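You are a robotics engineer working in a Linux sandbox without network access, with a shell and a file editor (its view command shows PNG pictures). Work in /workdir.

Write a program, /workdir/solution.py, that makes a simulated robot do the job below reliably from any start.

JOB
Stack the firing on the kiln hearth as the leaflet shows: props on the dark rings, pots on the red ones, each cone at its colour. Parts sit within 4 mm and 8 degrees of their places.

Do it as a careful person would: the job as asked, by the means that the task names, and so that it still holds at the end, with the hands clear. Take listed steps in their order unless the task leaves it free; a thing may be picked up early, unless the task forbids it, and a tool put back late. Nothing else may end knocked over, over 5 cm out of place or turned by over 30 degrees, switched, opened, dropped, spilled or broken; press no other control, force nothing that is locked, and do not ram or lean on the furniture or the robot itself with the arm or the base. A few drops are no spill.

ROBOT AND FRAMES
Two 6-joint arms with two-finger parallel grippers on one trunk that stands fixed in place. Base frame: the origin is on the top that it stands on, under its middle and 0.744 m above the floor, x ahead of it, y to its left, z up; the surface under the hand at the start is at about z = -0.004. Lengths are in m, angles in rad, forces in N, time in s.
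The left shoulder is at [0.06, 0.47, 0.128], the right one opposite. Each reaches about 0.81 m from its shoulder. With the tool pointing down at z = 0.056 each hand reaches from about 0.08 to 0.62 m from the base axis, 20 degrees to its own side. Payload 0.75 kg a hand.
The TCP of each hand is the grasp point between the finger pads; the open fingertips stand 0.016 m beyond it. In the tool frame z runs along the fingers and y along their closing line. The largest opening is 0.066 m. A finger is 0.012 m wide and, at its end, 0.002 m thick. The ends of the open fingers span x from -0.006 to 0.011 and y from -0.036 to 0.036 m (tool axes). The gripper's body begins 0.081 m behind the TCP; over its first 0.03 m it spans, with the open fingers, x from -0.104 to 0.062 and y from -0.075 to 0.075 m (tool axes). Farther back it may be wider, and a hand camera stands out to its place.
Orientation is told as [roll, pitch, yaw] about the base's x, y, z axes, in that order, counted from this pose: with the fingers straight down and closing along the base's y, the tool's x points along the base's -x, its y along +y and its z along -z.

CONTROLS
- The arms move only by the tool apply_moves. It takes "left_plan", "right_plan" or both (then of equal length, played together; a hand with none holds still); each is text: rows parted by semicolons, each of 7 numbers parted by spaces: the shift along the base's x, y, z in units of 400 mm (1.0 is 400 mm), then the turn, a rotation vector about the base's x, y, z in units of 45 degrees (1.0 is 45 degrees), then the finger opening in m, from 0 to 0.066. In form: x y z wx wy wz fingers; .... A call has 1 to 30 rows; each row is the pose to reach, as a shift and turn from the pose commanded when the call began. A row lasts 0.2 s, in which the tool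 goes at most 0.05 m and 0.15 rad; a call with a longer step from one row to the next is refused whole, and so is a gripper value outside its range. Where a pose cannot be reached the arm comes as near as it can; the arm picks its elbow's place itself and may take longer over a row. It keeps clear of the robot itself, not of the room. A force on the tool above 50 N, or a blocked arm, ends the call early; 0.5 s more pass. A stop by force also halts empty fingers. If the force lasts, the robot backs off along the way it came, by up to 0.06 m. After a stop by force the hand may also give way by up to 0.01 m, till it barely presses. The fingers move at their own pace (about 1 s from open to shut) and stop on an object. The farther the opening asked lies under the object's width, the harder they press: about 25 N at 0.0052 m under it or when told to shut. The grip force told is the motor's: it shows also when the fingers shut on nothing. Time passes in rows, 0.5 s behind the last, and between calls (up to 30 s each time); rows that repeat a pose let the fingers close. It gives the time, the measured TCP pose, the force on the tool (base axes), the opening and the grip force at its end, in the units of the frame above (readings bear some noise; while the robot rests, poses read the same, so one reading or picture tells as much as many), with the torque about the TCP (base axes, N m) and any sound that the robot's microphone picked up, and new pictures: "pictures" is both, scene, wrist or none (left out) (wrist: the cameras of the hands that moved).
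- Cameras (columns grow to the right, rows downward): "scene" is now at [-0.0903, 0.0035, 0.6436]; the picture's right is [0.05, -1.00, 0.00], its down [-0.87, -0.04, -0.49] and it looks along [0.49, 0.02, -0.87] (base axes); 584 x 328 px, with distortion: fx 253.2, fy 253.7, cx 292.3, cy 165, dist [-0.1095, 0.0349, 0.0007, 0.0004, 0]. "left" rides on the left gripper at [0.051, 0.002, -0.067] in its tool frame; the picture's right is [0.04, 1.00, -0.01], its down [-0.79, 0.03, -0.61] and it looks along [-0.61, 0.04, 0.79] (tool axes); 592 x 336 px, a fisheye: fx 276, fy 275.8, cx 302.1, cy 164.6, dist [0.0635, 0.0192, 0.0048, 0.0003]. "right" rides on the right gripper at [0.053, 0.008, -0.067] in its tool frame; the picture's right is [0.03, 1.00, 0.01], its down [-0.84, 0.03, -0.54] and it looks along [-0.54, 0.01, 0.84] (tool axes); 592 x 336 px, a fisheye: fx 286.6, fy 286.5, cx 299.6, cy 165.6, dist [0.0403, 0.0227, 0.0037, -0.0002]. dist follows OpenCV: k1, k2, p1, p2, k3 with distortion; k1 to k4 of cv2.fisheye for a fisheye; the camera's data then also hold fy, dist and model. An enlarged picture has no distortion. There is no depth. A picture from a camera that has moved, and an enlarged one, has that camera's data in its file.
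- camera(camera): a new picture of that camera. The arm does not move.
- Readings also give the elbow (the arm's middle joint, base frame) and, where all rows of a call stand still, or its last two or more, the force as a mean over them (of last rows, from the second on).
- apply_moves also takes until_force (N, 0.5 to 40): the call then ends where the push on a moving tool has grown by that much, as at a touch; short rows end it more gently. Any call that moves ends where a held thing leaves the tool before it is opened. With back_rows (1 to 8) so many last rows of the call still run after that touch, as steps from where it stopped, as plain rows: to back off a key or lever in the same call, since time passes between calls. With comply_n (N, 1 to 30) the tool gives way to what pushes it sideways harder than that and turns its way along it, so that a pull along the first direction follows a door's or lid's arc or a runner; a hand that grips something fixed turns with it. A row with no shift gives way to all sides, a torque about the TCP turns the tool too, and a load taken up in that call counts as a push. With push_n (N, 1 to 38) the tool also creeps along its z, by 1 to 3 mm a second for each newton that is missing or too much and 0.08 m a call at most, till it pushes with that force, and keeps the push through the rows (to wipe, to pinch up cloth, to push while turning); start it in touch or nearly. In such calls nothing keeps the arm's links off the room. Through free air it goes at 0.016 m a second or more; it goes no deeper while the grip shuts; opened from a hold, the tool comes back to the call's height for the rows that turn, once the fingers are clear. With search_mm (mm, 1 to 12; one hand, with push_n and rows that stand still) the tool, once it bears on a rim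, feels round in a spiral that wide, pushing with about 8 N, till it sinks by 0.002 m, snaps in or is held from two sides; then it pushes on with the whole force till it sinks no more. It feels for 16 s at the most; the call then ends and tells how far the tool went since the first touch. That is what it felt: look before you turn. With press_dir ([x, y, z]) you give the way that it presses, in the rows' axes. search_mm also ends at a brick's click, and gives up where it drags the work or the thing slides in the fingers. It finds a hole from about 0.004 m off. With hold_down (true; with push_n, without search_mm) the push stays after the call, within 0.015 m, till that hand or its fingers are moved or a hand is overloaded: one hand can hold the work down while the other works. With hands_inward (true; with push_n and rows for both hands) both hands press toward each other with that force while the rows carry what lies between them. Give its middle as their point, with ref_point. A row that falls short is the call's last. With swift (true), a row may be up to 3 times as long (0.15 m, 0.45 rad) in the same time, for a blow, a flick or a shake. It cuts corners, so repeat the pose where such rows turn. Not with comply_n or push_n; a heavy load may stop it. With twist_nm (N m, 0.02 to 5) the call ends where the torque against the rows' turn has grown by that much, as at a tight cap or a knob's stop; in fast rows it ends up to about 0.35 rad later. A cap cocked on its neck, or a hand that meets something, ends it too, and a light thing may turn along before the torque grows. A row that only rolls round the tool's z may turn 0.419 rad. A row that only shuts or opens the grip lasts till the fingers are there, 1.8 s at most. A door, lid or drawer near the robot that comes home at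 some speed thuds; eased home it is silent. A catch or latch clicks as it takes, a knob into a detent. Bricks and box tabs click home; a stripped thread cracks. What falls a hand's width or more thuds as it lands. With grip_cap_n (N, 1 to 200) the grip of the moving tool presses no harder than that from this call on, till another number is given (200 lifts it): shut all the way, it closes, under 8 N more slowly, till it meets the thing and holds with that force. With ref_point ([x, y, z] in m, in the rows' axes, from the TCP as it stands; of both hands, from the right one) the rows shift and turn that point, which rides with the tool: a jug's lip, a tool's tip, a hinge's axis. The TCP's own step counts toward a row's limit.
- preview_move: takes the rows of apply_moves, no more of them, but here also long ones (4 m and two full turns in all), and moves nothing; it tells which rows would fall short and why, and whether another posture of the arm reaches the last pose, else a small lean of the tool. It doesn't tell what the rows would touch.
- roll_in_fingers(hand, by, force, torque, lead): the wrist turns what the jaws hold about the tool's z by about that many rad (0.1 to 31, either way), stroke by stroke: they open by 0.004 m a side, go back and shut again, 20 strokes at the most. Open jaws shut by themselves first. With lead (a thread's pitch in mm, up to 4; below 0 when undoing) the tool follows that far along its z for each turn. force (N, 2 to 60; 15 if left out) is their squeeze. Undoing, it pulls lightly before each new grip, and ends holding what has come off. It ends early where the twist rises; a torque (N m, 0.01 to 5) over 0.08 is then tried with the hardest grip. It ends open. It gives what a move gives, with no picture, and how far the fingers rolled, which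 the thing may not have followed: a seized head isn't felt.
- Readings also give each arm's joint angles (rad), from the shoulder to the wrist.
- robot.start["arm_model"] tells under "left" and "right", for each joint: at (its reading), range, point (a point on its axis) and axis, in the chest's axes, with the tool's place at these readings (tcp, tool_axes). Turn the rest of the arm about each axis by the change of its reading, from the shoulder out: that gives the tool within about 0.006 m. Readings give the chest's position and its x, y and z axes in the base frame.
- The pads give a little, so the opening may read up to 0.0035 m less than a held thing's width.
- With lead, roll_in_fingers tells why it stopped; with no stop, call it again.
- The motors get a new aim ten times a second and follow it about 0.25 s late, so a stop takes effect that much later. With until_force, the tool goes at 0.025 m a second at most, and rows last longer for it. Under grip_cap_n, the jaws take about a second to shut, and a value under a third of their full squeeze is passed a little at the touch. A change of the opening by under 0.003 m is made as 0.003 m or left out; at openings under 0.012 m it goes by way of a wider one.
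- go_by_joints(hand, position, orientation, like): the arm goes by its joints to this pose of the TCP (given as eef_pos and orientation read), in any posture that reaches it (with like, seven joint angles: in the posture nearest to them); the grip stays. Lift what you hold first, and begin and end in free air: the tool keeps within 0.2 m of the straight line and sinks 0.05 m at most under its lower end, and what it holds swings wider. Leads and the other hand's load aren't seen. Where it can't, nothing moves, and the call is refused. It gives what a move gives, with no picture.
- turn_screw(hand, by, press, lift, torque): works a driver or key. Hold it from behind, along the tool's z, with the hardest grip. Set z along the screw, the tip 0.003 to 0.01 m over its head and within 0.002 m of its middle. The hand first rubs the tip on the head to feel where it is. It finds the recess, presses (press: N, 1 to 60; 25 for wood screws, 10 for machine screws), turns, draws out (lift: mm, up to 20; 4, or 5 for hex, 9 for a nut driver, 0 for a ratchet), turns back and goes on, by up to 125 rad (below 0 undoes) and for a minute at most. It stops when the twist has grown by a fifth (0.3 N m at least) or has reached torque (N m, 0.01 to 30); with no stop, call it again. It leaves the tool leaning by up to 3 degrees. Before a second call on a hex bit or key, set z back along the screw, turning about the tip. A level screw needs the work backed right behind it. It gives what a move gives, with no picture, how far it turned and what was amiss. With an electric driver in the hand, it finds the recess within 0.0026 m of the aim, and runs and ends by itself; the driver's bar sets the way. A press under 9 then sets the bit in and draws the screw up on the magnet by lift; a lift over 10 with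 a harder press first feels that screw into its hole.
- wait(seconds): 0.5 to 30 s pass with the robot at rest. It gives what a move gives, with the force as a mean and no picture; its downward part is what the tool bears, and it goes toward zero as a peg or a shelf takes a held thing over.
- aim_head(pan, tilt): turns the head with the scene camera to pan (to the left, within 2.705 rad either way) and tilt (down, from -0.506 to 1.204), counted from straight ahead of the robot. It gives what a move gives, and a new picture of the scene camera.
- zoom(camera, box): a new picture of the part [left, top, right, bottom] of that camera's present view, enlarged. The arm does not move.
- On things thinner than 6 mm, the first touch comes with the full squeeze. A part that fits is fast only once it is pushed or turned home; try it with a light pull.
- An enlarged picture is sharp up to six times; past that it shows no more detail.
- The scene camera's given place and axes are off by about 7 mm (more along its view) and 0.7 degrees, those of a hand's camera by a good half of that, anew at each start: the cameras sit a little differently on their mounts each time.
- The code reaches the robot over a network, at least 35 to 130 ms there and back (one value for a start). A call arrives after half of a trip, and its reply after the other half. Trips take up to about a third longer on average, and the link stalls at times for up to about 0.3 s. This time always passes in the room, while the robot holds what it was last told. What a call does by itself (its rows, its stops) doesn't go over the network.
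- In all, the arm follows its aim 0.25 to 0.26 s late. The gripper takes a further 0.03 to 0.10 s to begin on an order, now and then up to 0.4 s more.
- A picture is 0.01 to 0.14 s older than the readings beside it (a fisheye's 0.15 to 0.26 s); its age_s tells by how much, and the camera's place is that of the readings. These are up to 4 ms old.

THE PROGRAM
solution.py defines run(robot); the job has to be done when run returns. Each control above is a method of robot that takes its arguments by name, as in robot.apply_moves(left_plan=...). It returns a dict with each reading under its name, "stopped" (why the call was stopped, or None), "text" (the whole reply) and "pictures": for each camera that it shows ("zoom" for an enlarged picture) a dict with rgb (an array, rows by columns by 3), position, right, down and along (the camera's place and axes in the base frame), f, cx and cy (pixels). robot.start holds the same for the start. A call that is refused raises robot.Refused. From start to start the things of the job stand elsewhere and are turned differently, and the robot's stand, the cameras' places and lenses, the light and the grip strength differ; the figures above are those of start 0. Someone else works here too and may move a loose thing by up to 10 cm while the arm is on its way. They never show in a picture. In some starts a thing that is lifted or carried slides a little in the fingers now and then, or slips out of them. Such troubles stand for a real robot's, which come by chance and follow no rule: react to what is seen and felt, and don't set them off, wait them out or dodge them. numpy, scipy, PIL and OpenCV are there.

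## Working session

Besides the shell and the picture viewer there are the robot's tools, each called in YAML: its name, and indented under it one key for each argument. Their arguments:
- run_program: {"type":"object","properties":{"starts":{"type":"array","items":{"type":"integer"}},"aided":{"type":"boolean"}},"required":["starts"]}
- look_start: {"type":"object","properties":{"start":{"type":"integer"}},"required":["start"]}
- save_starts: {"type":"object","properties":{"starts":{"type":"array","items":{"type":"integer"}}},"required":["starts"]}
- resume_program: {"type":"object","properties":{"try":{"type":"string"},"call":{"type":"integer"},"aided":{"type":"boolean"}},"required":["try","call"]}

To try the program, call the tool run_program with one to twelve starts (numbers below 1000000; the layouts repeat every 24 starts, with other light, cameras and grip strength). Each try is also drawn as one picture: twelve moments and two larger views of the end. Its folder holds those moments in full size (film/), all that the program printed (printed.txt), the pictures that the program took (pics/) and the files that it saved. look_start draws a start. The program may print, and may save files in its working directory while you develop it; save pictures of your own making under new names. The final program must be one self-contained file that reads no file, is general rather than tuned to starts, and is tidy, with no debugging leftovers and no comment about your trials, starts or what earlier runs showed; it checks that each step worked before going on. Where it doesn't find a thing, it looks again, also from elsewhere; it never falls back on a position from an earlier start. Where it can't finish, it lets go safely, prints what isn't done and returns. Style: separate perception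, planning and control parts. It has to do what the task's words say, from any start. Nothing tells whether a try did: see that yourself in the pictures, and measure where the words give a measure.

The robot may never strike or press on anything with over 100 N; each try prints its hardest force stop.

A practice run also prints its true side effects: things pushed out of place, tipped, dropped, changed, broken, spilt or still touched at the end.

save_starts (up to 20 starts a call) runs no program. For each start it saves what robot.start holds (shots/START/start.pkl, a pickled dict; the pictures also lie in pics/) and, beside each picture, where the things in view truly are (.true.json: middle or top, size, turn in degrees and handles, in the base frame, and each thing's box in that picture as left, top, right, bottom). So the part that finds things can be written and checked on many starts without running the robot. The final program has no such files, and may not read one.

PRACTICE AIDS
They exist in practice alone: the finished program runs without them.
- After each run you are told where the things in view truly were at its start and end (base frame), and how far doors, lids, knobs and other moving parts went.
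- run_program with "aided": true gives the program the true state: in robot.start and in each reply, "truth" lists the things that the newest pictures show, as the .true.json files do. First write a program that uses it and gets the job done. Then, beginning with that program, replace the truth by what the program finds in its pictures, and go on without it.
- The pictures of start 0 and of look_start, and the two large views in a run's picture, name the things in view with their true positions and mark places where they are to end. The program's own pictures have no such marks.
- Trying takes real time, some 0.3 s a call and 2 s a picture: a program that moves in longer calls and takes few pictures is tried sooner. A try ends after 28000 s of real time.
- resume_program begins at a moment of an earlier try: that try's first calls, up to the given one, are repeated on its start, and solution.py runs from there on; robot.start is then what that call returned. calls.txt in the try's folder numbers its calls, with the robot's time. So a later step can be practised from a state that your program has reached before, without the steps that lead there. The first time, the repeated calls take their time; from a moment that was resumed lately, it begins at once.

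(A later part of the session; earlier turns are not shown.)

```bash
cd /workdir && cat src/13_robot.py src/20_vision.py
```

```text
# ======================================================================================
# The robot's own build
# ======================================================================================

UPPER_ARM, FOREARM, WRIST_TO_TCP = np.array([0.05955, 0, 0.3]), 0.3, 0.1997
JOINTS_LOW = np.array([-2.2, -1.3, 0.5, -2.6, 0.3, -2.98])
JOINTS_HIGH = np.array([2.2, 1.17, 2.85, 2.6, 2.14, 2.98])
LEVERS = np.array([0.5, 0.5, 0.36, 0.2, 0.2, 0.05])
WIDEST = 0.066
PINCH = np.array([3.4, 0, 15.5]) * MM


class Linkage:
    """An arm's kinematics; offsets are the true joint angles less those that are read."""

    def __init__(self, shoulder, offsets=0.0):
        self.shoulder, self.offsets = shoulder, offsets

    def links(self, angles):
        """The poses of the forearm (at the elbow) and of the hand."""
        q = np.moveaxis(angles + self.offsets, -1, 0)
        upper = rot_z(q[0]) @ rot_y(q[1])
        forearm = self.shoulder @ pose(upper @ UPPER_ARM, upper @ rot_y(q[2]))
        wrist = pose(FOREARM * UP, rot_z(q[3]) @ rot_y(q[4]) @ rot_z(q[5]))
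        return forearm, forearm @ wrist @ pose(WRIST_TO_TCP * UP)

    def hand(self, angles):
        return self.links(angles)[1]

    def angles(self, hand):
        """The joint angles for poses of the hand; out of reach the elbow is straight."""
        local = inverse(self.shoulder) @ hand @ pose(-WRIST_TO_TCP * UP)
        x, y, z = np.moveaxis(local[..., :3, 3], -1, 0)
        upper, crook = length(UPPER_ARM), np.arctan2(UPPER_ARM[0], UPPER_ARM[2])
        bend = np.arccos(np.clip((x * x + y * y + z * z - upper ** 2 - FOREARM ** 2) / (2 * upper * FOREARM), -1, 1))
        slant = np.arctan2(np.hypot(x, y), z) - np.arctan2(FOREARM * np.sin(bend), upper + FOREARM * np.cos(bend))
        wrist = (rot_z(np.arctan2(y, x)) @ rot_y(slant + bend)).swapaxes(-1, -2) @ local[..., :3, :3]
        return np.stack([np.arctan2(y, x), slant - crook, bend + crook,
                         np.arctan2(wrist[..., 1, 2], wrist[..., 0, 2]), np.arccos(np.clip(wrist[..., 2, 2], -1, 1)),
                         np.arctan2(wrist[..., 2, 1], -wrist[..., 2, 0])], -1) - self.offsets


def leeway(angles):
    """How far the joint that is nearest to its limit is from it."""
    return np.minimum(angles - JOINTS_LOW, JOINTS_HIGH - angles).min(-1)


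def pointing(yaw, lean):
    """The hand's rotation with its fingers down, then leant to point toward a yaw."""
    return rot_z(yaw) @ rot_y(np.pi - np.asarray(lean))


def finger_sections(side, grown=0.0):
    """Cross sections of one shut finger in the tool frame, from its tip to the gripper's body."""
    table = [(15.5, -1.5, 8.4, -0.1, 1.45), (-22, -15.2, 15.8, 3.7, 18.1), (-32, -19, 25, 4.7, 25),
             (-50, -26, 28, 6.5, 34), (-81, -26, 24, 9, 42)]
    return [rectangle(x1 - x0 + 2 * grown, y1 - y0 + 2 * grown, z + grown, (x0 + x1) / 2, side * (y0 + y1) / 2)
            for z, x0, x1, y0, y1 in table]


def finger_tip_shape(side):
    tip, root = finger_sections(side)[:2]
    shape = Shape(walls(root, tip) + [tip], spacing=1)
    shape.crease[:] = False
    return shape


def finger_shape(side):
    sections = finger_sections(side, 0.6)
    return Shape([], plain=[face for upper, lower in zip(sections, sections[1:]) for face in block(lower, upper)])


def finger_points(side):
    """Points along the edges and the back of one shut finger."""
    sections = np.array(finger_sections(side))
    rails = np.concatenate([sections, (sections + np.roll(sections, 1, 1))[:, 1::2] / 2], 1)
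    return MM * np.concatenate([np.linspace(lower, upper, count, endpoint=False).reshape(-1, 3)
                                for lower, upper, count in zip(rails, rails[1:], (4, 1, 2, 2))])


def balls(low, high, radius=12.0):
    """Balls (x, y, z, radius) that fill a box."""
    low, high = np.array(low) + 0.75 * radius, np.array(high) - 0.75 * radius
    axes = [np.linspace(a, b, 2 + int((b - a) / (1.8 * radius))) for a, b in zip(low, high)]
    return MM * np.array([centre + (radius,) for centre in product(*axes)])


def fixture(lower, upper):
    return Thing(ROBOT, Shape([], plain=block(lower, upper)), pose())


SIDES = (-1, 1)
FINGER_TIPS, FINGERS = [finger_tip_shape(side) for side in SIDES], [finger_shape(side) for side in SIDES]
FINGER_POINTS = [finger_points(side) for side in SIDES]
HAND_BALLS = np.concatenate([balls((-36, -75, -125), (36, 75, -81)), balls((-104, -24, -160), (-36, 24, -81), 15),
                             balls((36, -13, -105), (65, 19, -54)), balls((-36, -42, -225), (36, 42, -125), 30)])
FOREARM_BALLS = MM * np.array([(0, 0, z, 42) for z in range(0, 301, 50)])
ROBOT_BODY = [fixture(circle(58, 0), circle(58, 25)), fixture(rectangle(72, 72, 25), rectangle(72, 72, 82)),
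              fixture(rectangle(44, 40, 82, -2), rectangle(100, 40, 380, -110))]
ROBOT_BODY += [fixture(*(rectangle(310, 210, z, 13, side * 470) for z in (-2, 5))) for side in SIDES]
ROBOT_BODY += [fixture(*(circle(radius, z, 55, side * 470) for z in (5, top)))
               for side in SIDES for radius, top in ((100, 30), (80, 160))]


def fingers_at(hand, opening):
    return [Thing(ROBOT, shape, hand @ pose((0, side * opening / 2, 0))) for side, shape in zip(SIDES, FINGERS)]
# ======================================================================================
# Perception: pictures, and shapes fitted to their edges
# ======================================================================================

def colour_features(rgb):
    """Log brightness and two colour differences, which shadows hardly change."""
    log = np.log(np.asarray(rgb, np.float32) + 14)
    return log @ np.float32([[0.3, 1, 0.5], [0.55, -1, 0.5], [0.15, 0, -1]])


class View:
    """A picture without distortion, and the pose of its camera (x right, y down, z ahead)."""

    def __init__(self, rgb, focal, centre, camera):
        self.rgb, self.focal, self.centre, self.camera = rgb, focal, np.array(centre), camera
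        self.size = np.array(rgb.shape[1::-1])
        self.features = colour_features(rgb)
        self.smooth = cv2.GaussianBlur(rgb.astype(np.float32), (0, 0), 0.7)
        self.edge_maps = {}

    def edges(self, shrink):
        if shrink not in self.edge_maps:
            self.edge_maps[shrink] = EdgeMap(self.features, shrink)
        return self.edge_maps[shrink]

    def pixels(self, local):
        """Where points, given in the camera's frame, appear."""
        return local[..., :2] / np.maximum(local[..., 2:], 1e-4) * self.focal + self.centre

    def project(self, points):
        return self.pixels(apply(inverse(self.camera), points))

    def contains(self, pixels, border=2):
        return ((pixels >= border) & (pixels <= self.size - 1 - border)).all(-1)

    def on_level(self, pixels, z):
        """The points at a height that pixels show."""
        rays = (pixels - self.centre) / self.focal @ self.camera[:3, :2].T + self.camera[:3, 2]
        return self.camera[:3, 3] + rays * (z - self.camera[2, 3]) / rays[..., 2:]

    def sample(self, pixels):
        grid = np.float32(pixels).reshape(len(pixels), -1, 2)
        values = cv2.remap(self.smooth, grid, None, cv2.INTER_LINEAR, borderMode=cv2.BORDER_REPLICATE)
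        return values.reshape(pixels.shape[:-1] + (3,))


def hidden(points, shape, placement, slack=0.8 * MM):
    """Which points lie behind a shape; points and placement are in the camera's frame."""
    result = np.zeros(len(points), bool)
    middle = apply(placement, shape.middle)
    near = np.flatnonzero(length(np.cross(unit(points), middle)) < 1.1 * shape.extent)
    if len(near) == 0:
        return result
    a, b, c = np.moveaxis(apply(placement, shape.triangles), 1, 0)
    normals = np.cross(b - a, c - a)
    offsets = (normals * a).sum(1)
    front = offsets < 0
    a, b, c, normals, offsets = a[front], b[front], c[front], normals[front], offsets[front]
    rays = points[near] * (1 - slack / length(points[near]))[:, None]
    inside = rays @ normals.T < offsets
    for start, end in ((a, b), (b, c), (c, a)):
        inside &= rays @ np.cross(start, end).T <= 0
    result[near] = inside.any(1)
    return result


class Outline:
    """The edge samples of a shape that a view should show, and where it does show them."""

    def __init__(self, view, shape, placement, screens=(), limit=320):
        """placement, and the (shape, placement) pairs in screens, are in the camera's frame."""
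        chosen = shape.outline(inverse(placement)[:3, 3])
        everything = max(len(chosen), 1)
        local = apply(placement, shape.points[chosen])
        chosen = chosen[(local[:, 2] > 0.01) & view.contains(view.pixels(local))]
        in_frame = len(chosen) / everything
        if len(chosen) > limit:
            chosen = chosen[np.linspace(0, len(chosen) - 1, limit).astype(int)]
        chosen = chosen[~hidden(apply(placement, shape.points[chosen]), shape, placement)]
        unscreened = max(len(chosen), 1)
        for screen in screens:
            chosen = chosen[~hidden(apply(placement, shape.points[chosen]), *screen)]
        self.view, self.points = view, shape.points[chosen]
        self.exposure = in_frame * len(chosen) / unscreened
        local = apply(placement, self.points)
        self.expected = view.pixels(local)
        tangents = shape.tangents[chosen]
        self.along = unit(view.pixels(apply(placement, self.points + 0.1 * MM * tangents)) - self.expected)
        self.across = self.along[:, ::-1] * [1, -1]
        breadth = np.cross(tangents, shape.normals[chosen, 0]) * shape.widths[chosen, None]
        beside = view.pixels(apply(placement, self.points + breadth)) - self.expected
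        self.widths = np.abs((beside * self.across).sum(1))
        self.seen, self.weights = self.expected, np.zeros(len(chosen))

    def match(self, reach):
        """Look for each sample's edge or line up to so many pixels to either side."""
        if len(self.points) == 0:
            return self
        step = 0.5 if reach < 8 else 1.0
        is_line = self.widths > 0
        gaps = np.round(np.where(is_line, np.maximum(1.6, 0.9 * self.widths), 1.0) / step).astype(int)
        span = int(reach / step) + 1
        offsets = np.arange(-span - gaps.max(), span + gaps.max() + 1) * step
        middle = self.expected[:, None] + offsets[:, None] * self.across[:, None]
        profile = sum(self.view.sample(middle + side * self.along[:, None]) for side in (-1.5, 0, 1.5)) / 3
        rows = np.arange(len(profile))[:, None]
        columns = np.arange(2 * span + 1) + gaps.max()
        here, before, after = (profile[rows, columns + side * gaps[:, None]] for side in (0, -1, 1))
        level = here.mean(1, keepdims=True) + 14
        mix = np.float32([[0.3, 1, 0.5], [0.55, -1, 0.5], [0.15, 0, -1]])
        border = length((after - before) / level @ mix)
        ridge = length((after + before - 2 * here) / level @ mix) / 2 - 0.3 * border
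        strength = np.where(is_line[:, None], ridge, border)
        left, peak, right = strength[:, :-2], strength[:, 1:-1], strength[:, 2:]
        places = offsets[columns][1:-1]
        merit = np.sqrt(np.clip(peak, 0, 0.4)) * np.exp(-0.7 * (places / reach) ** 2)
        merit *= (peak >= left) & (peak > right)
        best = (rows[:, 0], merit.argmax(1))
        bend = np.minimum(left[best] - 2 * peak[best] + right[best], -1e-6)
        found = places[best[1]] + step * np.clip(0.5 * (left[best] - right[best]) / bend, -1, 1)
        self.seen = self.expected + found[:, None] * self.across
        self.weights = np.clip((peak[best] - 0.025) / 0.06, 0, 1) * (merit[best] > 0)
        return self

    def misses(self, placement):
        """How far, in pixels, each sample lies from its edge at a placement."""
        return ((self.view.pixels(apply(placement, self.points)) - self.seen) * self.across).sum(1)

    def support(self, placement, tolerance=1.5):
        """The share of the samples that lie on an edge."""
        if len(self.points) < 12:
            return 0.0
        return float(np.mean((np.abs(self.misses(placement)) < tolerance) * np.minimum(2 * self.weights, 1)))


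def adjust(outlines, placements, values, spread, softness, rounds=3):
    """Robust least squares for values, whose prior is zero with the given spread.

    placements(values) gives one placement for each outline."""
    values, spread = np.array(values, float), np.asarray(spread, float)
    weights = np.concatenate([outline.weights for outline in outlines])

    def misses(trial):
        return np.concatenate([o.misses(p) for o, p in zip(outlines, placements(trial))])

    for _ in range(rounds):
        now = misses(values)
        slopes = np.stack([(misses(values + 1e-3 * row) - now) / 1e-3 for row in np.diag(spread)], 1)
        trust = weights / (1 + (now / softness) ** 2) ** 2 / (2 * softness) ** 2
        curvature = slopes.T @ (slopes * trust[:, None]) + np.eye(len(values))
        values -= spread * np.linalg.solve(curvature, slopes.T @ (trust * now) + values / spread)
    return values


def fit(targets, placements, spread, reaches):
    """Fit values so that shapes lie on the edges in views; targets holds (view, shape, screens)."""
    values = np.zeros(len(spread))
    for reach in reaches:
        outlines = [Outline(view, shape, placement, screens).match(reach)
                    for (view, shape, screens), placement in zip(targets, placements(values))]
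        values = adjust(outlines, placements, values, spread, max(0.4 * reach, 0.8))
    return values


def merge(views, camera, focal, low, high):
    """Join views taken from one place into that of a camera turned as given."""
    size = tuple(np.round((np.array(high) - low) * focal).astype(int))
    centre = -np.array(low) * focal
    lens = np.array([[focal, 0, centre[0]], [0, focal, centre[1]], [0, 0, 1]])
    total, share = np.zeros(size[::-1] + (3,), np.float32), np.zeros(size[::-1], np.float32)
    for view in views:
        own = np.array([[view.focal, 0, view.centre[0]], [0, view.focal, view.centre[1]], [0, 0, 1]])
        warp = lens @ camera[:3, :3].T @ view.camera[:3, :3] @ inverse(own)
        ramps = [np.minimum(np.arange(n), np.arange(n)[::-1]) for n in view.size[::-1]]
        weight = cv2.warpPerspective(np.float32(np.outer(*ramps)), warp, size)
        total += weight[..., None] * cv2.warpPerspective(view.rgb, warp, size, flags=cv2.INTER_CUBIC,
                                                         borderMode=cv2.BORDER_REPLICATE)
        share += weight
    return View(np.uint8(total / np.maximum(share, 1e-6)[..., None] + 0.5), focal, centre, camera)


class EdgeMap:
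    """A shrunken view's edge strength by direction, for sliding outlines over it."""

    DIRECTIONS = 12

    def __init__(self, features, shrink):
        self.shrink = shrink
        small = cv2.resize(features, None, fx=1 / shrink, fy=1 / shrink, interpolation=cv2.INTER_AREA)
        small = cv2.GaussianBlur(small, (0, 0), 0.6)
        dx, dy = (cv2.Scharr(small, cv2.CV_32F, *order, scale=1 / 16) for order in ((1, 0), (0, 1)))
        xx, xy, yy = (np.einsum('ijk,ijk->ij', a, b) for a, b in ((dx, dx), (dx, dy), (dy, dy)))
        maps = []
        for angle in np.arange(self.DIRECTIONS) * np.pi / self.DIRECTIONS:
            c, s = float(np.cos(angle)), float(np.sin(angle))
            across = c * c * xx + 2 * c * s * xy + s * s * yy
            strength = np.maximum(np.sqrt(np.abs(across)) - 2.5 * np.sqrt(np.abs(xx + yy - across)) - 0.01, 0)
            strength = cv2.dilate(strength / (strength + 0.07), np.ones((3, 3)))
            maps.append(np.uint8(255 * cv2.GaussianBlur(strength, (0, 0), 0.7)))
        self.maps = np.array(maps)

    def slide(self, outline, reach):
        """The outline's score for every shift up to reach pixels, and those shifts."""
        span = int(np.ceil(reach / self.shrink))
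        steps = np.arange(-span, span + 1) * self.shrink
        scores = np.zeros((len(steps), len(steps)), np.float32)
        angles = np.arctan2(outline.across[:, 1], outline.across[:, 0])
        directions = np.round(angles * self.DIRECTIONS / np.pi).astype(int) % self.DIRECTIONS
        corners = np.round((outline.expected + 0.5) / self.shrink - 0.5).astype(int) - span
        for direction, (u, v) in zip(directions, corners):
            patch = self.maps[direction, max(v, 0):v + len(steps), max(u, 0):u + len(steps)]
            scores[max(-v, 0):, max(-u, 0):][:patch.shape[0], :patch.shape[1]] += patch
        return scores / 255 / max(len(corners), 20), np.dstack(np.meshgrid(steps, steps))
```

```bash
cd /workdir && cat src/21_finding.py src/22_world.py
```

```text
COLOUR_SPREAD = np.float32([0.5, 0.075, 0.12])
LOOKING_DOWN = np.array([[0.0, -1, 0], [-1, 0, 0], [0, 0, -1]])
FOUND, SURE = 0.6, 0.88


def likeness(features, colour):
    """From 1 for the very colour down to 0 for quite another."""
    spread = COLOUR_SPREAD * np.float32([1, 1 + abs(colour[1]), 1 + abs(colour[2])])
    return np.exp(-0.5 * (((features - np.float32(colour)) / spread) ** 2).sum(-1))


def best(things):
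    return max(things, key=lambda thing: thing.score)


def overlap(first, second):
    """Whether two finds claim the same room."""
    return any(a.shape.distance(apply(inverse(a.pose) @ b.pose, [b.shape.middle, 7 * MM * UP])).min() < 5 * MM
               for a, b in ((first, second), (second, first)))


def on_open_table(points):
    """Which points lie over the table, between the arms or ahead of them."""
    x, y = points[..., 0], np.abs(points[..., 1])
    return (x > -0.12) & (x < 0.75) & (y < 0.64) & ((x > 0.13) | (y < 0.36))


def standing(kind, shape, point, z):
    """Guesses at a thing that stands upright at a point, one for each way it may be turned."""
    count = 1 if kind.round else int(14 + 350 * shape.radius)
    return [Thing(kind, shape, upright(*point[:2], z, yaw)) for yaw in all_round(count)]


class Finder:
    """Finds things in one view. white is that camera's colour of the hearth's top, and
    screens are the things that may stand in the way."""

    def __init__(self, view, white=None, screens=()):
        self.view, self.white, self.to_camera = view, white, inverse(view.camera)
        self.screens = [(thing.shape, self.to_camera @ thing.pose) for thing in screens]

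    def density(self, thing):
        """Pixels per metre at a thing."""
        return self.view.focal / max(apply(self.to_camera, thing.middle)[2], 0.03)

    def outline(self, thing, limit=320):
        return Outline(self.view, thing.shape, self.to_camera @ thing.pose, self.screens, limit)

    def colour(self, thing):
        """The median colour features of what shows of a thing, or None."""
        placement = self.to_camera @ thing.pose
        points = apply(placement, thing.shape.skin)
        points = points[(points[:, 2] > 0.01) & self.view.contains(self.view.pixels(points))]
        for screen in [(thing.shape, placement), *self.screens]:
            points = points[~hidden(points, *screen)]
        u, v = np.round(self.view.pixels(points)).astype(int).T
        return np.median(self.view.features[v, u], 0) if len(points) >= 4 else None

    def scored(self, thing):
        """The thing with a score for how well its edges and its colour agree with the view."""
        tolerance = max(1.0, 0.5 * MM * self.density(thing))
        outline = self.outline(thing).match(1.5 * tolerance + 0.5)
        trust = min(1, max(3 * outline.exposure, len(outline.points) / 100))
        if self.white is not None:
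            colour = self.colour(thing)
            trust = 0 if colour is None else min(trust, 3 * likeness(colour - self.white, thing.kind.colour))
        return replace(thing, score=trust * outline.support(self.to_camera @ thing.pose, tolerance))

    def slide(self, thing, reach, grain, free=False):
        """The thing shifted by reach at most to where its edges fit best: at its height,
        or across the line of sight if it is free."""
        density = self.density(thing)
        edges = self.view.edges(max(1.0, round(2 * grain * density) / 2))
        scores, shifts = edges.slide(self.outline(thing, 130), reach * density)
        peak = np.unravel_index(scores.argmax(), scores.shape)
        if free:
            offset = self.view.camera[:3, :2] @ shifts[peak] / density
        else:
            anchor = thing.pose[:3, 3] if thing.kind is LEAFLET else thing.middle
            offset = self.view.on_level(self.view.project(anchor) + shifts[peak], anchor[2]) - anchor
        return replace(thing, pose=shifted(thing.pose, offset), score=scores[peak])

    def refine(self, thing, reach, depth=3 * MM, slope=0.0, shift=0.02, spin=0.2):
        """The thing fitted to the edges within reach. The other arguments tell how uncertain
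        its distance, tilt, place on the level and turn about the vertical are."""
        ray = unit(thing.middle - self.view.camera[:3, 3])
        spin *= not (thing.kind.round and abs(thing.pose[2, 2]) > 0.95)

        def moved(values):
            return thing.moved(np.r_[np.r_[values[:2], 0] + values[2] * ray, values[3:]])

        reaches = np.geomspace(max(reach * self.density(thing), 3), 2, 5)
        values = fit([(self.view, thing.shape, self.screens)], lambda v: [self.to_camera @ moved(v).pose],
                     np.maximum([shift, shift, depth, slope, slope, spin], 1e-5), reaches)
        return self.scored(moved(values))

    def near(self, guesses, reach, depth=3 * MM, slope=0.0, free=False):
        """The best match for one of several guesses at a thing, each shifted by reach at most."""
        grain = 0.7 * MM + guesses[0].shape.extent / 45
        found = sorted((self.slide(guess, reach, grain, free) for guess in guesses), key=lambda t: -t.score)
        turns = [0] if len(guesses) == 1 or free else np.array([-2, 0, 2]) / (14 + 350 * found[0].shape.radius)
        found = [best(self.slide(thing.moved([0, 0, 0, 0, 0, angle]), 4 * grain, 0.7 * grain, free)
                      for angle in turns) for thing in found[:1 + len(found) // 4][:5]]
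        return best(self.refine(thing, 2.5 * grain, depth, slope) for thing in found)

    def shelf(self, guesses, reach):
        """Like near(), for a shelf, which may lie with one end off its rack."""
        found = self.near(guesses, reach, 8 * MM, 0.1)
        level = replace(found, pose=upright(*found.pose[:3, 3], yaw_of(found.pose)))
        tilts = [] if found.score > 0.85 else product((-0.08, 0, 0.08), repeat=2)
        return best([found] + [self.near([level.moved([0, 0, 0, x, y, 0])], 0.01, 8 * MM, 0.1) for x, y in tilts])

    def held(self, thing, hand):
        """Like near(), for a thing in a hand, which may have slid or swung between the fingertips."""
        found, pinch = self.near([thing], 8 * MM, MM, 0.05, free=True), hand @ pose(PINCH)
        swings = [] if found.score > 0.8 else product(np.arange(-36, 37, 9) * DEG, np.array([-9, 0, 9]) * DEG)
        guesses = [replace(thing, pose=pinch @ pose(rotation=rot_y(swing) @ rot_x(cant)) @ inverse(pinch) @ thing.pose)
                   for swing, cant in swings]
        return best([found] + [self.near([guess], 0.015, 6 * MM, 0.15, free=True) for guess in guesses])

    def displacement(self, things, pivot, reach, shift, spin):
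        """How things, taken as one, seem moved about a point; and how well they then fit."""
        def motion(values):
            return nudged(pose(pivot), values) @ pose(-pivot)

        reaches = np.geomspace(max(reach * self.view.focal / length(pivot - self.view.camera[:3, 3]), 3), 2, 5)
        values = fit([(self.view, thing.shape, self.screens) for thing in things],
                     lambda v: self.to_camera @ motion(v) @ np.array([thing.pose for thing in things]),
                     [shift, shift, shift / 3, 0.002, 0.002, spin], reaches)
        return motion(values), self.scored(replace(things[0], pose=motion(values) @ things[0].pose)).score

    def seeds(self, kind, level, height, backdrop, count):
        """Points at a height where the picture has a patch of the kind's colour that no
        screen above the level accounts for."""
        small = cv2.resize(self.view.features, None, fx=0.25, fy=0.25, interpolation=cv2.INTER_AREA) - self.white
        own = likeness(small, kind.colour) * (1 - likeness(small, backdrop) ** 2)
        pixels = np.dstack(np.mgrid[:own.shape[0], :own.shape[1]][::-1]) * 4 + 1.5
        places = self.view.on_level(pixels, height)
        own *= on_open_table(places) & (apply(self.to_camera, places)[..., 2] > 0)
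        for shape, placement in self.screens:
            corners = apply(placement, shape.hull)
            if corners[:, 2].min() > 0.01 and apply(self.view.camera, corners)[:, 2].max() > level + 3 * MM:
                cv2.fillConvexPoly(own, cv2.convexHull(np.int32(self.view.pixels(corners) / 4)), 0)
        size = 6 * MM * self.view.focal / max(self.view.camera[2, 3] - height, 0.1) / 4
        patches = cv2.GaussianBlur(own, (0, 0), size) - cv2.GaussianBlur(own, (0, 0), 5 * size)
        points = []
        while len(points) < count and patches.max() > 0.06:
            v, u = np.unravel_index(patches.argmax(), patches.shape)
            cv2.circle(patches, (int(u), int(v)), int(4 * size) + 1, 0, -1)
            points.append(places[v, u])
        return points


def has_stirred(thing, before, after):
    """Whether a thing's place looks different in two views from one camera pose."""
    colours = [Finder(view).colour(thing) for view in (before, after)]
    light = np.median(after.features[::4, ::4] - before.features[::4, ::4], (0, 1))
    return colours[0] is not None and length((colours[1] - colours[0] - light) / COLOUR_SPREAD) > 0.7


def find_hearth(view):
    """The hearth on a table at height zero, and the size of things against their nominal one."""
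    sizes = {hearth_shape(scale): scale for scale in (0.89, 0.94, 0.99, 1.04, 1.09)}
    hearth = best(Finder(view).near(standing(HEARTH, shape, (0.36, 0), 0), 0.3, 0.03, 0.02) for shape in sizes)
    eye = view.camera[:3, 3]
    stretch = eye[2] / (eye[2] - hearth.pose[2, 3])
    scale, position = sizes[hearth.shape] * stretch, eye + (hearth.pose[:3, 3] - eye) * stretch
    return Thing(HEARTH, hearth_shape(scale), upright(*position, yaw_of(hearth.pose)), hearth.score), scale


def find_leaflet(view, hearth):
    finder = Finder(view, screens=[hearth])
    x, y, z = hearth.pose[:3, 3]
    shapes, place = [leaflet_shape(width) for width in range(380, 490, 10)], (x + 0.2, y, z)
    for widths, reach in ((shapes[2::3], 0.2), (shapes[2::3], 0.05), (shapes, 0.02)):
        board = best(finder.slide(Thing(LEAFLET, shape, upright(*place, yaw * DEG)), reach, 3 * MM + reach / 50)
                     for shape in widths for yaw in range(-114, -65, 2))
        place = board.pose[:3, 3]
    return board


def level_camera(view, things):
    """Tilt a view's camera, and shift the things, so that they all stand on one level."""
    centre, start = things[0].middle, view.camera

    def camera(values):
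        return nudged(pose(centre), [0, 0, 0, *values[:2], 0]) @ pose(-centre) @ start

    def poses(values):
        return [nudged(thing.pose, [x, y, 0, 0, 0, yaw])
                for thing, (x, y, yaw) in zip(things, values[2:].reshape(-1, 3))]

    spread = [0.02, 0.02] + [value for thing in things for value in (0.01, 0.01, 1e-4 if thing.kind.round else 0.05)]
    values = fit([(view, thing.shape, ()) for thing in things],
                 lambda v: inverse(camera(v)) @ np.array(poses(v)), spread, (6, 4, 3, 2))
    view.camera = camera(values)
    for thing, fitted in zip(things, poses(values)):
        thing.pose = fitted


def locate_camera(view, things, screens, reach):
    """A view's true camera pose from known things that lie up to reach (an angle) off
    in the picture, and the share of their edges that agree with it."""
    edges, trials = view.edges(3), []
    for roll, advance in product(np.linspace(-0.6, 0.6, 9) * reach, np.linspace(-0.12, 0.12, 5) * reach):
        camera = view.camera @ pose((0, 0, advance), rot_z(roll))
        outlines = [Outline(view, thing.shape, inverse(camera) @ thing.pose, screens, int(1300 * thing.shape.extent))
                    for thing in things[:5]]
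        slides = [edges.slide(outline, reach * view.focal) for outline in outlines]
        scores = sum(score * max(len(outline.points), 20) for outline, (score, _) in zip(outlines, slides))
        peak = np.unravel_index(scores.argmax(), scores.shape)
        distance = apply(inverse(camera), things[0].middle)[2]
        trials.append((scores[peak], camera @ pose(np.r_[-slides[0][1][peak] / view.focal * distance, 0])))
    start = max(trials, key=lambda trial: trial[0])[1]

    def placements(values):
        return inverse(nudged(start, values)) @ np.array([thing.pose for thing in things])

    values = fit([(view, thing.shape, screens) for thing in things], placements,
                 [0.02] * 3 + [0.08] * 3, (16, 14, 12, 10, 8, 6, 4, 3, 2))
    outlines = [(Outline(view, thing.shape, placement, screens).match(2.5), placement)
                for thing, placement in zip(things, placements(values))]
    agreeing = sum(outline.support(placement) * len(outline.points) for outline, placement in outlines)
    return nudged(start, values), agreeing / max(sum(len(outline.points) for outline, _ in outlines), 150)


def locate_mount(view, mount, opening):
    """Where a camera truly sits on its hand, from the fingertips in its view, or None."""
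    fingers = np.array([pose((0, side * opening / 2, 0)) for side in SIDES])
    edges, trials = view.edges(2), []
    for advance in np.arange(-10, 11, 2) * MM:
        camera = mount @ pose((0, 0, advance))
        for reach in (0.15, 0.06, 0.03):
            slides = [edges.slide(Outline(view, shape, placement), reach * view.focal)
                      for shape, placement in zip(FINGER_TIPS, inverse(camera) @ fingers)]
            scores = slides[0][0] + slides[1][0]
            peak = np.unravel_index(scores.argmax(), scores.shape)
            camera = camera @ pose(np.r_[-slides[0][1][peak] / view.focal * length(mount[:3, 3]), 0])
        trials.append((scores[peak], camera))
    start = max(trials, key=lambda trial: trial[0])[1]
    values = fit([(view, shape, ()) for shape in FINGER_TIPS], lambda v: inverse(nudged(start, v)) @ fingers,
                 [5 * MM] * 3 + [0.006] * 3, (12, 10, 8, 6, 4, 3, 2))
    support = [Outline(view, shape, placement).match(2.5).support(placement)
               for shape, placement in zip(FINGER_TIPS, inverse(nudged(start, values)) @ fingers)]
    return nudged(start, values) if min(support) > 0.75 else None
PLAY, SHELF_PLAY = (2.7 * MM, 4 * DEG), (2.3 * MM, 1.5 * DEG)


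class Trouble(Exception):
    """A step did not work out."""


class World:
    """What is known of the table and of the things on it."""

    def __init__(self, view):
        """Take stock from a view of the whole table; this also corrects the view's camera."""
        self.hearth, self.scale = find_hearth(view)
        if self.hearth.score < FOUND:
            raise Trouble('the hearth is not to be seen')
        level_camera(view, [self.hearth])
        self.shapes = {kind: kind.build(self.scale) for kind in (HEARTH,) + SHELVES + SMALL_KINDS}
        self.white = Finder(view).colour(self.hearth)
        self.backdrop = np.median(view.features[view.rgb.any(-1)], 0) - self.white
        self.leaflet, self.parts, self.last_seen = find_leaflet(view, self.hearth), [], {}
        self.steps = leaflet_steps()
        self.seats = [seat for step in self.steps for seat in step]
        self.discover(view, self.white)
        level_camera(view, [self.hearth] + [part for part in self.parts
                                            if part.kind not in SHELVES and part.score > 0.8])
        self.revise(view, self.parts)
        self.discover(view, self.white)
        self.rack = [replace(part, pose=upright(*apply(part.pose, (0, side * 0.03, 0))[:2], self.table + 5 * MM,
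                                                yaw_of(part.pose)))
                     for part in self.parts if part.kind in SHELVES for side in SIDES]

    @property
    def table(self):
        return self.hearth.pose[2, 3]

    def besides(self, *excluded):
        return [thing for thing in [self.hearth, self.leaflet] + self.parts + ROBOT_BODY if thing not in excluded]

    def base(self, seat):
        """The thing that bears a seat, or will do so."""
        return self.hearth if seat.base is None else self.occupant(seat.base) or self.phantom(seat.base)

    def goal(self, seat):
        return self.base(seat).pose @ pose(np.array(seat.offset) * MM * self.scale)

    def phantom(self, seat):
        return Thing(seat.kind, self.shapes[seat.kind], self.goal(seat))

    def occupant(self, seat):
        """The part of the right kind that is at or about a seat, or None."""
        place = self.goal(seat)[:3, 3]
        return next((part for part in self.parts
                     if part.kind is seat.kind and length(part.pose[:3, 3] - place) < 0.03), None)

    def misfit(self, seat):
        """By how far, and by what angle, the part at a seat is off."""
        part = self.occupant(seat)
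        if part is None:
            return np.inf, np.inf
        step = step_between(self.goal(seat), part.pose)
        return length(step[:3]), tilt_of(part.pose) if part.kind.round else length(step[3:])

    def open_steps(self):
        """The steps whose parts are not built over yet."""
        first = 0
        for index, step in enumerate(self.steps):
            if step[0].kind in SHELVES and self.occupant(step[0]):
                first = index + any(self.occupant(seat) for seat in self.seats if seat.base is step[0])
        return self.steps[first:]

    def unfilled(self, seats):
        return [seat for seat in seats
                if (np.array(self.misfit(seat)) > (SHELF_PLAY if seat.kind in SHELVES else PLAY)).any()]

    def pending(self):
        """The seats that are to be filled next."""
        return next(filter(None, map(self.unfilled, self.open_steps())), [])

    def uppermost(self):
        """The stacked parts that are not built over."""
        return [self.occupant(seat) for step in self.open_steps() for seat in step if self.occupant(seat)]

    def loose(self):
        seated = [self.occupant(seat) for seat in self.seats]
        return [part for part in self.parts if part not in seated]

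    def seat_for(self, part):
        return next(seat for seat in self.seats if seat.kind is part.kind and self.occupant(seat) in (None, part))

    def to_come(self, seat):
        """What will have been added to the stack by the time of a seat's step."""
        return [self.phantom(other) for other in self.seats[:self.seats.index(seat)]
                if other.kind is not seat.kind and not self.occupant(other)]

    def missing(self):
        """How many parts of each kind are not known."""
        counts = {kind: kind.count - sum(part.kind is kind for part in self.parts) for kind in SHELVES + SMALL_KINDS}
        return {kind: count for kind, count in counts.items() if count > 0}

    def discover(self, view, white, screens=()):
        """Add the missing parts that a view shows."""
        for kind in self.missing():
            if kind in SHELVES:
                guesses = standing(kind, self.shapes[kind], (0.35, 0), self.table + 0.01)
                shelf = Finder(view, white, screens).shelf(guesses, 0.55)
                self.parts += [shelf] if shelf.score > FOUND else []
        finder, finds = Finder(view, white, self.besides() + list(screens)), []
        for kind, count in self.missing().items():
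            if kind not in SHELVES:
                finds += self.search(finder, kind, count)
        for find in sorted(finds, key=lambda thing: -thing.score):
            if find.kind in self.missing() and not any(overlap(find, thing) for thing in self.besides()):
                find = Finder(view, white, self.besides() + list(screens)).refine(find, 2 * MM, 0)
                self.parts += [find] if find.score > FOUND else []

    def search(self, finder, kind, count):
        """Candidates for small parts of one kind."""
        shape, finds = self.shapes[kind], []
        for point in finder.seeds(kind, self.table, self.table + shape.height / 2, self.backdrop, 40):
            guesses, sure = standing(kind, shape, point, self.table), [find for find in finds if find.score > SURE]
            if len(sure) < count and not any(overlap(guesses[0], part) for part in self.parts + sure):
                find = finder.near(guesses, shape.extent, 0)
                finds += [] if any(overlap(find, other) for other in sure) else [find]
        return [find for find in finds if find.score > 0.4]

    def revise(self, view, parts):
        """Correct the places of parts from a view of the scene camera, and forget those that are gone."""
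        for part in list(parts):
            finder = Finder(view, self.white, self.besides(part))
            if finder.outline(part).exposure < 0.45:
                continue
            if part.kind in SHELVES and part in self.loose():
                seen = finder.shelf([part], 8 * MM)
            else:
                seen = best([finder.refine(part, 2 * MM, 0), finder.near([part], 8 * MM, 0)])
            if seen.score > FOUND:
                part.pose, part.score = seen.pose, seen.score
            else:
                self.forget(part)

    def forget(self, part):
        self.parts.remove(part)
        self.last_seen[part.kind] = part.middle

    def rescale(self, hearth_pose, scale):
        """Move and stretch everything with the hearth; returns what this does to any pose."""
        stretch, to_hearth = scale / self.scale, inverse(self.hearth.pose)

        def carry(matrix):
            local = to_hearth @ matrix
            return hearth_pose @ pose(local[:3, 3] * stretch, local[:3, :3])

        self.scale, self.shapes = scale, {kind: kind.build(scale) for kind in self.shapes}
        for thing in self.besides(*ROBOT_BODY) + self.rack:
            thing.pose, thing.shape = carry(thing.pose), self.shapes.get(thing.kind, thing.shape)
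        return carry
```

```bash
cd /workdir && cat src/23_calibration.py src/30_planning.py
```

```text
@dataclass
class Sighting:
    """Joint readings, and the hand camera's pose in the hearth's frame as its picture showed it."""
    angles: np.ndarray
    camera: np.ndarray


def calibrate(world, arms, sightings, mounts):
    """Find each arm's true kinematics and camera mount, and the true place and size of the hearth.

    mounts holds each camera's pose on its hand as the fingertips show it. Returns the
    (linkage, mount) of each arm, the hearth's pose and the scale."""
    hearth_spread = [0.015, 0.015, 0.015, 0.03, 0.03]
    arm_spread = [0.02, 0.01, 0.01, 0.05, 0.05, 0.05] + [0.007, 0.007, 0.002, 0.006, 0.006] + [0.005] * 6
    spread = np.array(hearth_spread + arm_spread * len(arms))

    def unpack(values):
        values = values * spread
        models = [(Linkage(nudged(arm.nominal.shoulder, np.r_[own[6:11], 0]), own[:6]), nudged(arm.mount, own[11:]))
                  for arm, own in zip(arms, values[5:].reshape(len(arms), -1))]
        return models, nudged(world.hearth.pose, np.r_[values[:3], 0, 0, values[3]]), world.scale * (1 + values[4])

    def misses(values):
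        models, hearth, scale = unpack(values)
        rows = [values]
        for arm, (linkage, mount) in zip(arms, models):
            seen = np.array([sighting.camera for sighting in sightings[arm]])
            seen = hearth @ pose(seen[:, :3, 3] * scale / world.scale, seen[:, :3, :3]) @ inverse(mount)
            hands = linkage.hand(np.array([sighting.angles for sighting in sightings[arm]]))
            rows.append(step_between(hands, seen) / ([0.6 * MM] * 3 + [0.003] * 3))
            rows += [(apply(inverse(shown), PINCH) - apply(inverse(mount), PINCH)) / [0.3 * MM, 0.3 * MM, 1.5 * MM]
                     for shown in mounts[arm]]
        return np.concatenate([np.ravel(row) for row in rows])

    return unpack(least_squares(misses, least_squares(misses, np.zeros(len(spread)), loss='soft_l1').x,
                                loss='cauchy', f_scale=3).x)
# ======================================================================================
# Planning: grips, routes and the choice of the next move
# ======================================================================================

LEANS = np.array([-40, -30, -20, -10, 0, 10, 20, 30, 40, 48]) * DEG
CANTS = np.array([-11, -5, 0, 5, 11]) * DEG
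HOVER, STAND_OFF, ROOMY = 0.02, 0.065, 0.025


def backed(hand, distance):
    return hand @ pose(-distance * UP)


def clearance(poses, balls, things, cap=ROOMY):
    """For each pose, how near the balls (x, y, z, radius) that ride on it come to any thing."""
    points, least = apply_each(poses, balls[:, :3]), np.full((len(poses), len(balls)), cap)
    radii, slack = np.broadcast_to(balls[:, 3], least.shape), cap + balls[:, 3].max()
    low, high = points.min((0, 1)), points.max((0, 1))
    for thing in things:
        corners = apply(thing.pose, thing.shape.hull)
        bounds = corners.min(0) - slack, corners.max(0) + slack
        if (bounds[0] < high).all() and (bounds[1] > low).all():
            near = np.ones(least.shape, bool)
            for axis in range(3):
                near &= (points[..., axis] > bounds[0][axis]) & (points[..., axis] < bounds[1][axis])
            distances = thing.shape.distance(apply(inverse(thing.pose), points[near])) - radii[near]
            least[near] = np.minimum(least[near], distances)
    return least.min(1)


def lowest(poses, balls):
    return (apply_each(poses, balls[:, :3])[..., 2] - balls[:, 3]).min(1)


def as_balls(points):
    return np.c_[points, np.zeros(len(points))]


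def finger_balls(opening):
    return as_balls(np.concatenate([points + [0, side * opening / 2, 0] for side, points in zip(SIDES, FINGER_POINTS)]))


@dataclass
class Move:
    """One arm takes a part (grip is the hand's pose in its frame) to a seat, or aside."""
    cost: float
    arm: object = None
    part: Thing = None
    grip: np.ndarray = None
    goal: np.ndarray = None
    seat: Seat = None


def cheapest(moves):
    return min(moves, key=lambda move: move.cost, default=Move(np.inf))


def handiest(costs):
    return costs[0] < costs.min() + 6


class Planner:
    def __init__(self, world, arms):
        self.world, self.arms = world, arms

    def width(self, part):
        return part.kind.grip[1] * MM * self.world.scale

    def opening(self, part):
        return min(self.width(part) + 17 * MM, WIDEST)

    def grips(self, part):
        """Poses of the hand in a part's frame, by the closing line of the fingers and by lean."""
        spins = np.pi / 2 + all_round(24 if part.kind.round else 4 if part.kind in CONES else 2)
        cants = [0] if part.kind.round or part.kind in SHELVES else CANTS
        lines = np.array([rot_z(spin) @ rot_x(cant) for spin, cant in product(spins, cants)])
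        heights = part.kind.grip[0] * MM * self.world.scale + 5 * MM * np.abs(np.sin(LEANS))
        heights = heights + np.abs(lines[:, 2:, 1]) * self.width(part) / 2
        return pose(heights[..., None] * UP, lines[:, None] @ pointing(0, LEANS)) @ pose(-PINCH)

    def grip_costs(self, arm, part, placements, grips, things, wanted=True, least=3 * MM):
        """How awkward each grip is at each placement of a part; infinite where it cannot be had."""
        hands = (np.array(placements)[:, None, None] @ grips).reshape(-1, 4, 4)
        stations = np.array([hands, shifted(hands, HOVER * UP)] + [backed(hands, STAND_OFF * k) for k in (0.45, 1)])
        angles, costs = arm.linkage.angles(stations), np.full(len(hands), np.inf)
        own = clearance(grips.reshape(-1, 4, 4), HAND_BALLS, [replace(part, pose=pose())])
        wanted = np.broadcast_to(wanted, grips.shape[:-2]).ravel() & (own > 4 * MM)
        usable = (leeway(angles).min(0) > 0) & np.tile(wanted, len(placements))
        if usable.any():
            angles, fingers = angles[:, usable], finger_balls(self.opening(part))
            forearms, stations = arm.linkage.links(angles.reshape(-1, 6))
            tips = lowest(hands[usable], fingers).min() + (0.03 if part.kind in SHELVES else 0)
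            tall = [thing for thing in things if apply(thing.pose, thing.shape.hull)[:, 2].max() > tips]
            room = np.min([clearance(stations, fingers, tall), clearance(stations, HAND_BALLS, things) - 2 * MM,
                           lowest(stations, HAND_BALLS) - self.world.table - 2 * MM,
                           clearance(forearms, FOREARM_BALLS, things)], 0).reshape(4, -1).min(0)
            lean = np.arccos(-hands[usable, 2, 2].clip(-1, 1))
            costs[usable] = np.where(room < least, np.inf, 0.03 / np.maximum(room, MM) + (lean / 0.45) ** 2
                                     + 0.15 / (0.05 + leeway(angles).min(0)) + 0.06 * angles[0, :, 5] ** 2)
        askew = (grips[..., 2, 1] / 0.08) ** 2 + (0 if part.kind.round else 4 * grips[..., 1, 1] ** 2)
        return costs.reshape((len(placements),) + grips.shape[:-2]) + askew

    def taking(self, arm, part, placements, things, wanted=True):
        return self.grip_costs(arm, part, placements, self.grips(part), things, wanted)

    def putting(self, arm, part, placements, things, wanted=np.ones((1, 1), bool)):
        """Like taking(), but a round part may be put down turned any way."""
        if part.kind.round:
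            return self.taking(arm, part, placements, things, wanted.any(0)).min(1, keepdims=True)
        return self.taking(arm, part, placements, things, wanted)

    def release(self, arm, part, grip, goals):
        """The handiest of some goals for a part that is in the hand; a round one may be turned."""
        spins = pose(rotation=rot_z(all_round(48 if part.kind.round else 1)))
        goals = (np.array(goals)[:, None] @ spins).reshape(-1, 4, 4)
        costs = self.grip_costs(arm, part, goals, grip[None, None], self.world.besides(part), least=0).ravel()
        if np.isinf(costs.min()):
            raise Trouble(f'the {part.kind.name} cannot be put down as it is held')
        return goals[costs.argmin()]

    def refuge(self, arm, part, grip):
        """A free place on the table for a part that is in the hand."""
        return self.release(arm, part, grip, [upright(x, y, self.world.table, yaw) for x, y, _ in self.free_spots(part)
                                              for yaw in all_round(1 if part.kind.round else 12)])

    def free_spots(self, part, avoided=()):
        """Roomy places on the table, those between the arms first."""
        grid = np.array(list(product(np.arange(0.03, 0.48, 0.015), np.arange(-0.42, 0.33, 0.015), [self.world.table + 0.01])))
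        room = clearance(pose(grid), np.zeros((1, 4)), self.world.besides(part) + self.world.rack, 0.13) - part.shape.radius
        for thing in avoided:
            room[length(grid - thing.middle) < 0.14] = 0
        merit = np.where(room > 0.022, np.minimum(room, 0.06) - 0.12 * length(grid[:, :2] - (0.15, 0)), -np.inf)
        spots = []
        while len(spots) < 10 and np.isfinite(merit.max()):
            spots.append(grid[merit.argmax()])
            merit[length(grid - spots[-1]) < 0.055] = -np.inf
        return spots

    def move_from(self, costs, arm, part, goals):
        index = np.unravel_index(costs.argmin(), costs.shape)
        return Move(costs[index], arm, part, self.grips(part)[index[1:]], goals[index[0]])

    def direct(self, part, seat):
        things, goals = self.world.besides(part), [self.world.goal(seat)]
        return replace(cheapest(
            self.move_from(self.taking(arm, part, [part.pose], things) + self.putting(arm, part, goals, things), arm, part, goals)
            for arm in self.arms), seat=seat)

    def aside(self, part, seat, avoided=()):
        """The best move to a free spot, for going on to a seat from there."""
        things = self.world.besides(part)
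        later = things + self.world.to_come(seat)
        takes = {arm: self.taking(arm, part, [part.pose], things) for arm in self.arms}
        puts = {arm: self.putting(arm, part, [self.world.goal(seat)], later) for arm in self.arms}
        moves = []
        for x, y, _ in self.free_spots(part, avoided):
            goals = upright(x, y, self.world.table, all_round(1 if part.kind.round else 12))
            onward = [(self.taking(arm, part, goals, later, handiest(put)) + put).min((1, 2), keepdims=True)
                      for arm, put in puts.items()]
            for arm, take in takes.items():
                costs = take + self.putting(arm, part, goals, things, handiest(take)) + np.min(onward, 0).clip(0, 50)
                moves.append(self.move_from(costs, arm, part, goals))
        return cheapest(moves)

    def least_cost(self, part, placement, things):
        return min(self.taking(arm, part, [placement], things).min() for arm in self.arms)

    def unblock(self, part):
        """A move that takes the nearest loose neighbour away from a part."""
        neighbours = [other for other in self.world.loose() if other is not part and other.kind not in SHELVES]
        for other in sorted(neighbours, key=lambda thing: length(thing.middle - part.middle)):
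            if length(other.middle - part.middle) < 0.14:
                move = self.aside(other, self.world.seat_for(other), [part])
                if np.isfinite(move.cost):
                    return move
        return Move(np.inf)

    def rescue(self, step):
        """A move that takes away a part which this step would put out of reach."""
        built = self.world.besides(*self.world.loose()) + [self.world.phantom(seat) for seat in step]
        for part in self.world.loose():
            if part.kind not in SHELVES + (step[0].kind,) and self.least_cost(part, part.pose, built) > 7:
                now = self.least_cost(part, part.pose, self.world.besides(*self.world.loose()))
                if now < self.least_cost(part, part.pose, built) - 1:
                    move = self.aside(part, self.world.seat_for(part))
                    move = move if np.isfinite(move.cost) else self.unblock(part)
                    if np.isfinite(move.cost):
                        return move
        return None

    def first_seat(self, seats):
        """The seat to fill first: the one left if the handiest is taken away again and again."""
        fixed, ghosts = self.world.besides(*self.world.loose()), {seat: self.world.phantom(seat) for seat in seats}
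        while len(ghosts) > 1:
            del ghosts[min(ghosts, key=lambda seat: self.least_cost(
                ghosts[seat], ghosts[seat].pose, fixed + [ghosts[other] for other in ghosts if other is not seat]))]
        return next(iter(ghosts))

    def next_move(self, seats):
        """The next move toward filling some seats."""
        taken = [seat for seat in seats if self.world.occupant(seat)]
        seat = taken[0] if taken else self.first_seat(seats)
        parts = [self.world.occupant(seat)] if taken else [part for part in self.world.loose() if part.kind is seat.kind]
        rivals = [seat] + [other for other in seats if other.kind is seat.kind and other is not seat]
        moves = [[self.direct(part, rival) for part in parts] for rival in rivals[:len(parts)]]
        if not moves:
            raise Trouble(f'no {seat.kind.name} is to be found')
        move = moves[0][linear_sum_assignment([[min(move.cost, 15) for move in row] for row in moves])[1][0]]
        if move.cost > 12:
            move = cheapest(moves[0] + [self.aside(part, seat) for part in parts])
        if np.isinf(move.cost):
            move = cheapest(self.unblock(part) for part in parts)
        if np.isinf(move.cost):
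            raise Trouble(f'no {seat.kind.name} can be taken to its place')
        return move

    def route(self, arm, goal, opening, load=None, ignored=()):
        """Joint angles to pass, one after the other, on a clear way to a pose of the hand.

        load holds points, in the hand's frame, of what it carries."""
        ends, things = np.array([arm.hand, goal]), self.world.besides(*ignored)
        balls = np.concatenate([HAND_BALLS, finger_balls(opening)] + ([] if load is None else [as_balls(load)]))

        def room(angles):
            forearms, hands = arm.linkage.links(angles)
            return np.array([np.minimum(clearance(hands, balls, things), clearance(forearms, FOREARM_BALLS, things)),
                             np.minimum(lowest(hands, balls) - self.world.table - 0.06, ROOMY)])

        def penalty(start, end):
            angles = np.linspace(start, end, 3 + int((np.abs(end - start) * (LEVERS + 0.08)).sum() / 0.02))
            hands, found = arm.linkage.hand(angles), room(angles)
            away = length(hands[:, None, :3, 3] - ends[:, :3, 3])
            wanted = np.minimum((at_ends[:, None] + np.array([0.15, 0.7])[:, None, None] * away).min(2), ROOMY)
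            if found[0].min() < min(at_ends[0].min() - MM, 4 * MM):
                return np.inf
            return 40 * np.maximum(wanted - found - MM, 0).max()

        inward = unit((arm.linkage.shoulder[:3, 3] - ends[:, :3, 3]) * [1, 1, 0])
        vias = arm.linkage.angles(np.array([shifted(end, rise * UP + pull * way) for end, way in zip(ends, inward)
                                            for rise in (0.03, 0.06, 0.1, 0.16, 0.24) for pull in (0, 0.03, 0.1, 0.22)]))
        vias = vias[(leeway(vias) > 0) & (room(vias)[0] > 5 * MM)]
        nodes = np.concatenate([[arm.angles, arm.linkage.angles(goal)], vias])
        at_ends, checked = room(nodes[:2]), set()
        costs = length((nodes[:, None] - nodes) * LEVERS) + 0.04
        while True:
            totals, before = dijkstra(costs, indices=0, return_predecessors=True)
            if np.isinf(totals[1]):
                raise Trouble(f'there is no clear way for the {arm.name} arm')
            path = [1]
            while path[0] != 0:
                path.insert(0, before[path[0]])
            fresh = set(zip(path, path[1:])) - checked
            if not fresh:
                return nodes[path[1:]]
            for start, end in fresh:
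                costs[start, end] += penalty(nodes[start], nodes[end])
            checked |= fresh

    def vantage(self, arm, target, yaw, distance, height, lean):
        """A safe pose of the hand, about as given, from which its camera sees a point; or None."""
        hand = pose(np.r_[target[:2] - distance * rot_z(yaw)[:2, 0], height], pointing(yaw, lean))
        inward = unit((arm.linkage.shoulder[:3, 3] - hand[:3, 3]) * [1, 1, 0])
        for pull in np.arange(0, 0.25, 0.02):
            position = hand[:3, 3] + pull * inward
            hands = pose([position], pointing(np.arctan2(*(target - position)[1::-1]), lean))
            balls = np.concatenate([HAND_BALLS, finger_balls(WIDEST)])
            if leeway(arm.linkage.angles(hands)) > 0.12 and clearance(hands, balls, self.world.besides(), 0.06) > 0.05:
                return hands[0]
        return None
```

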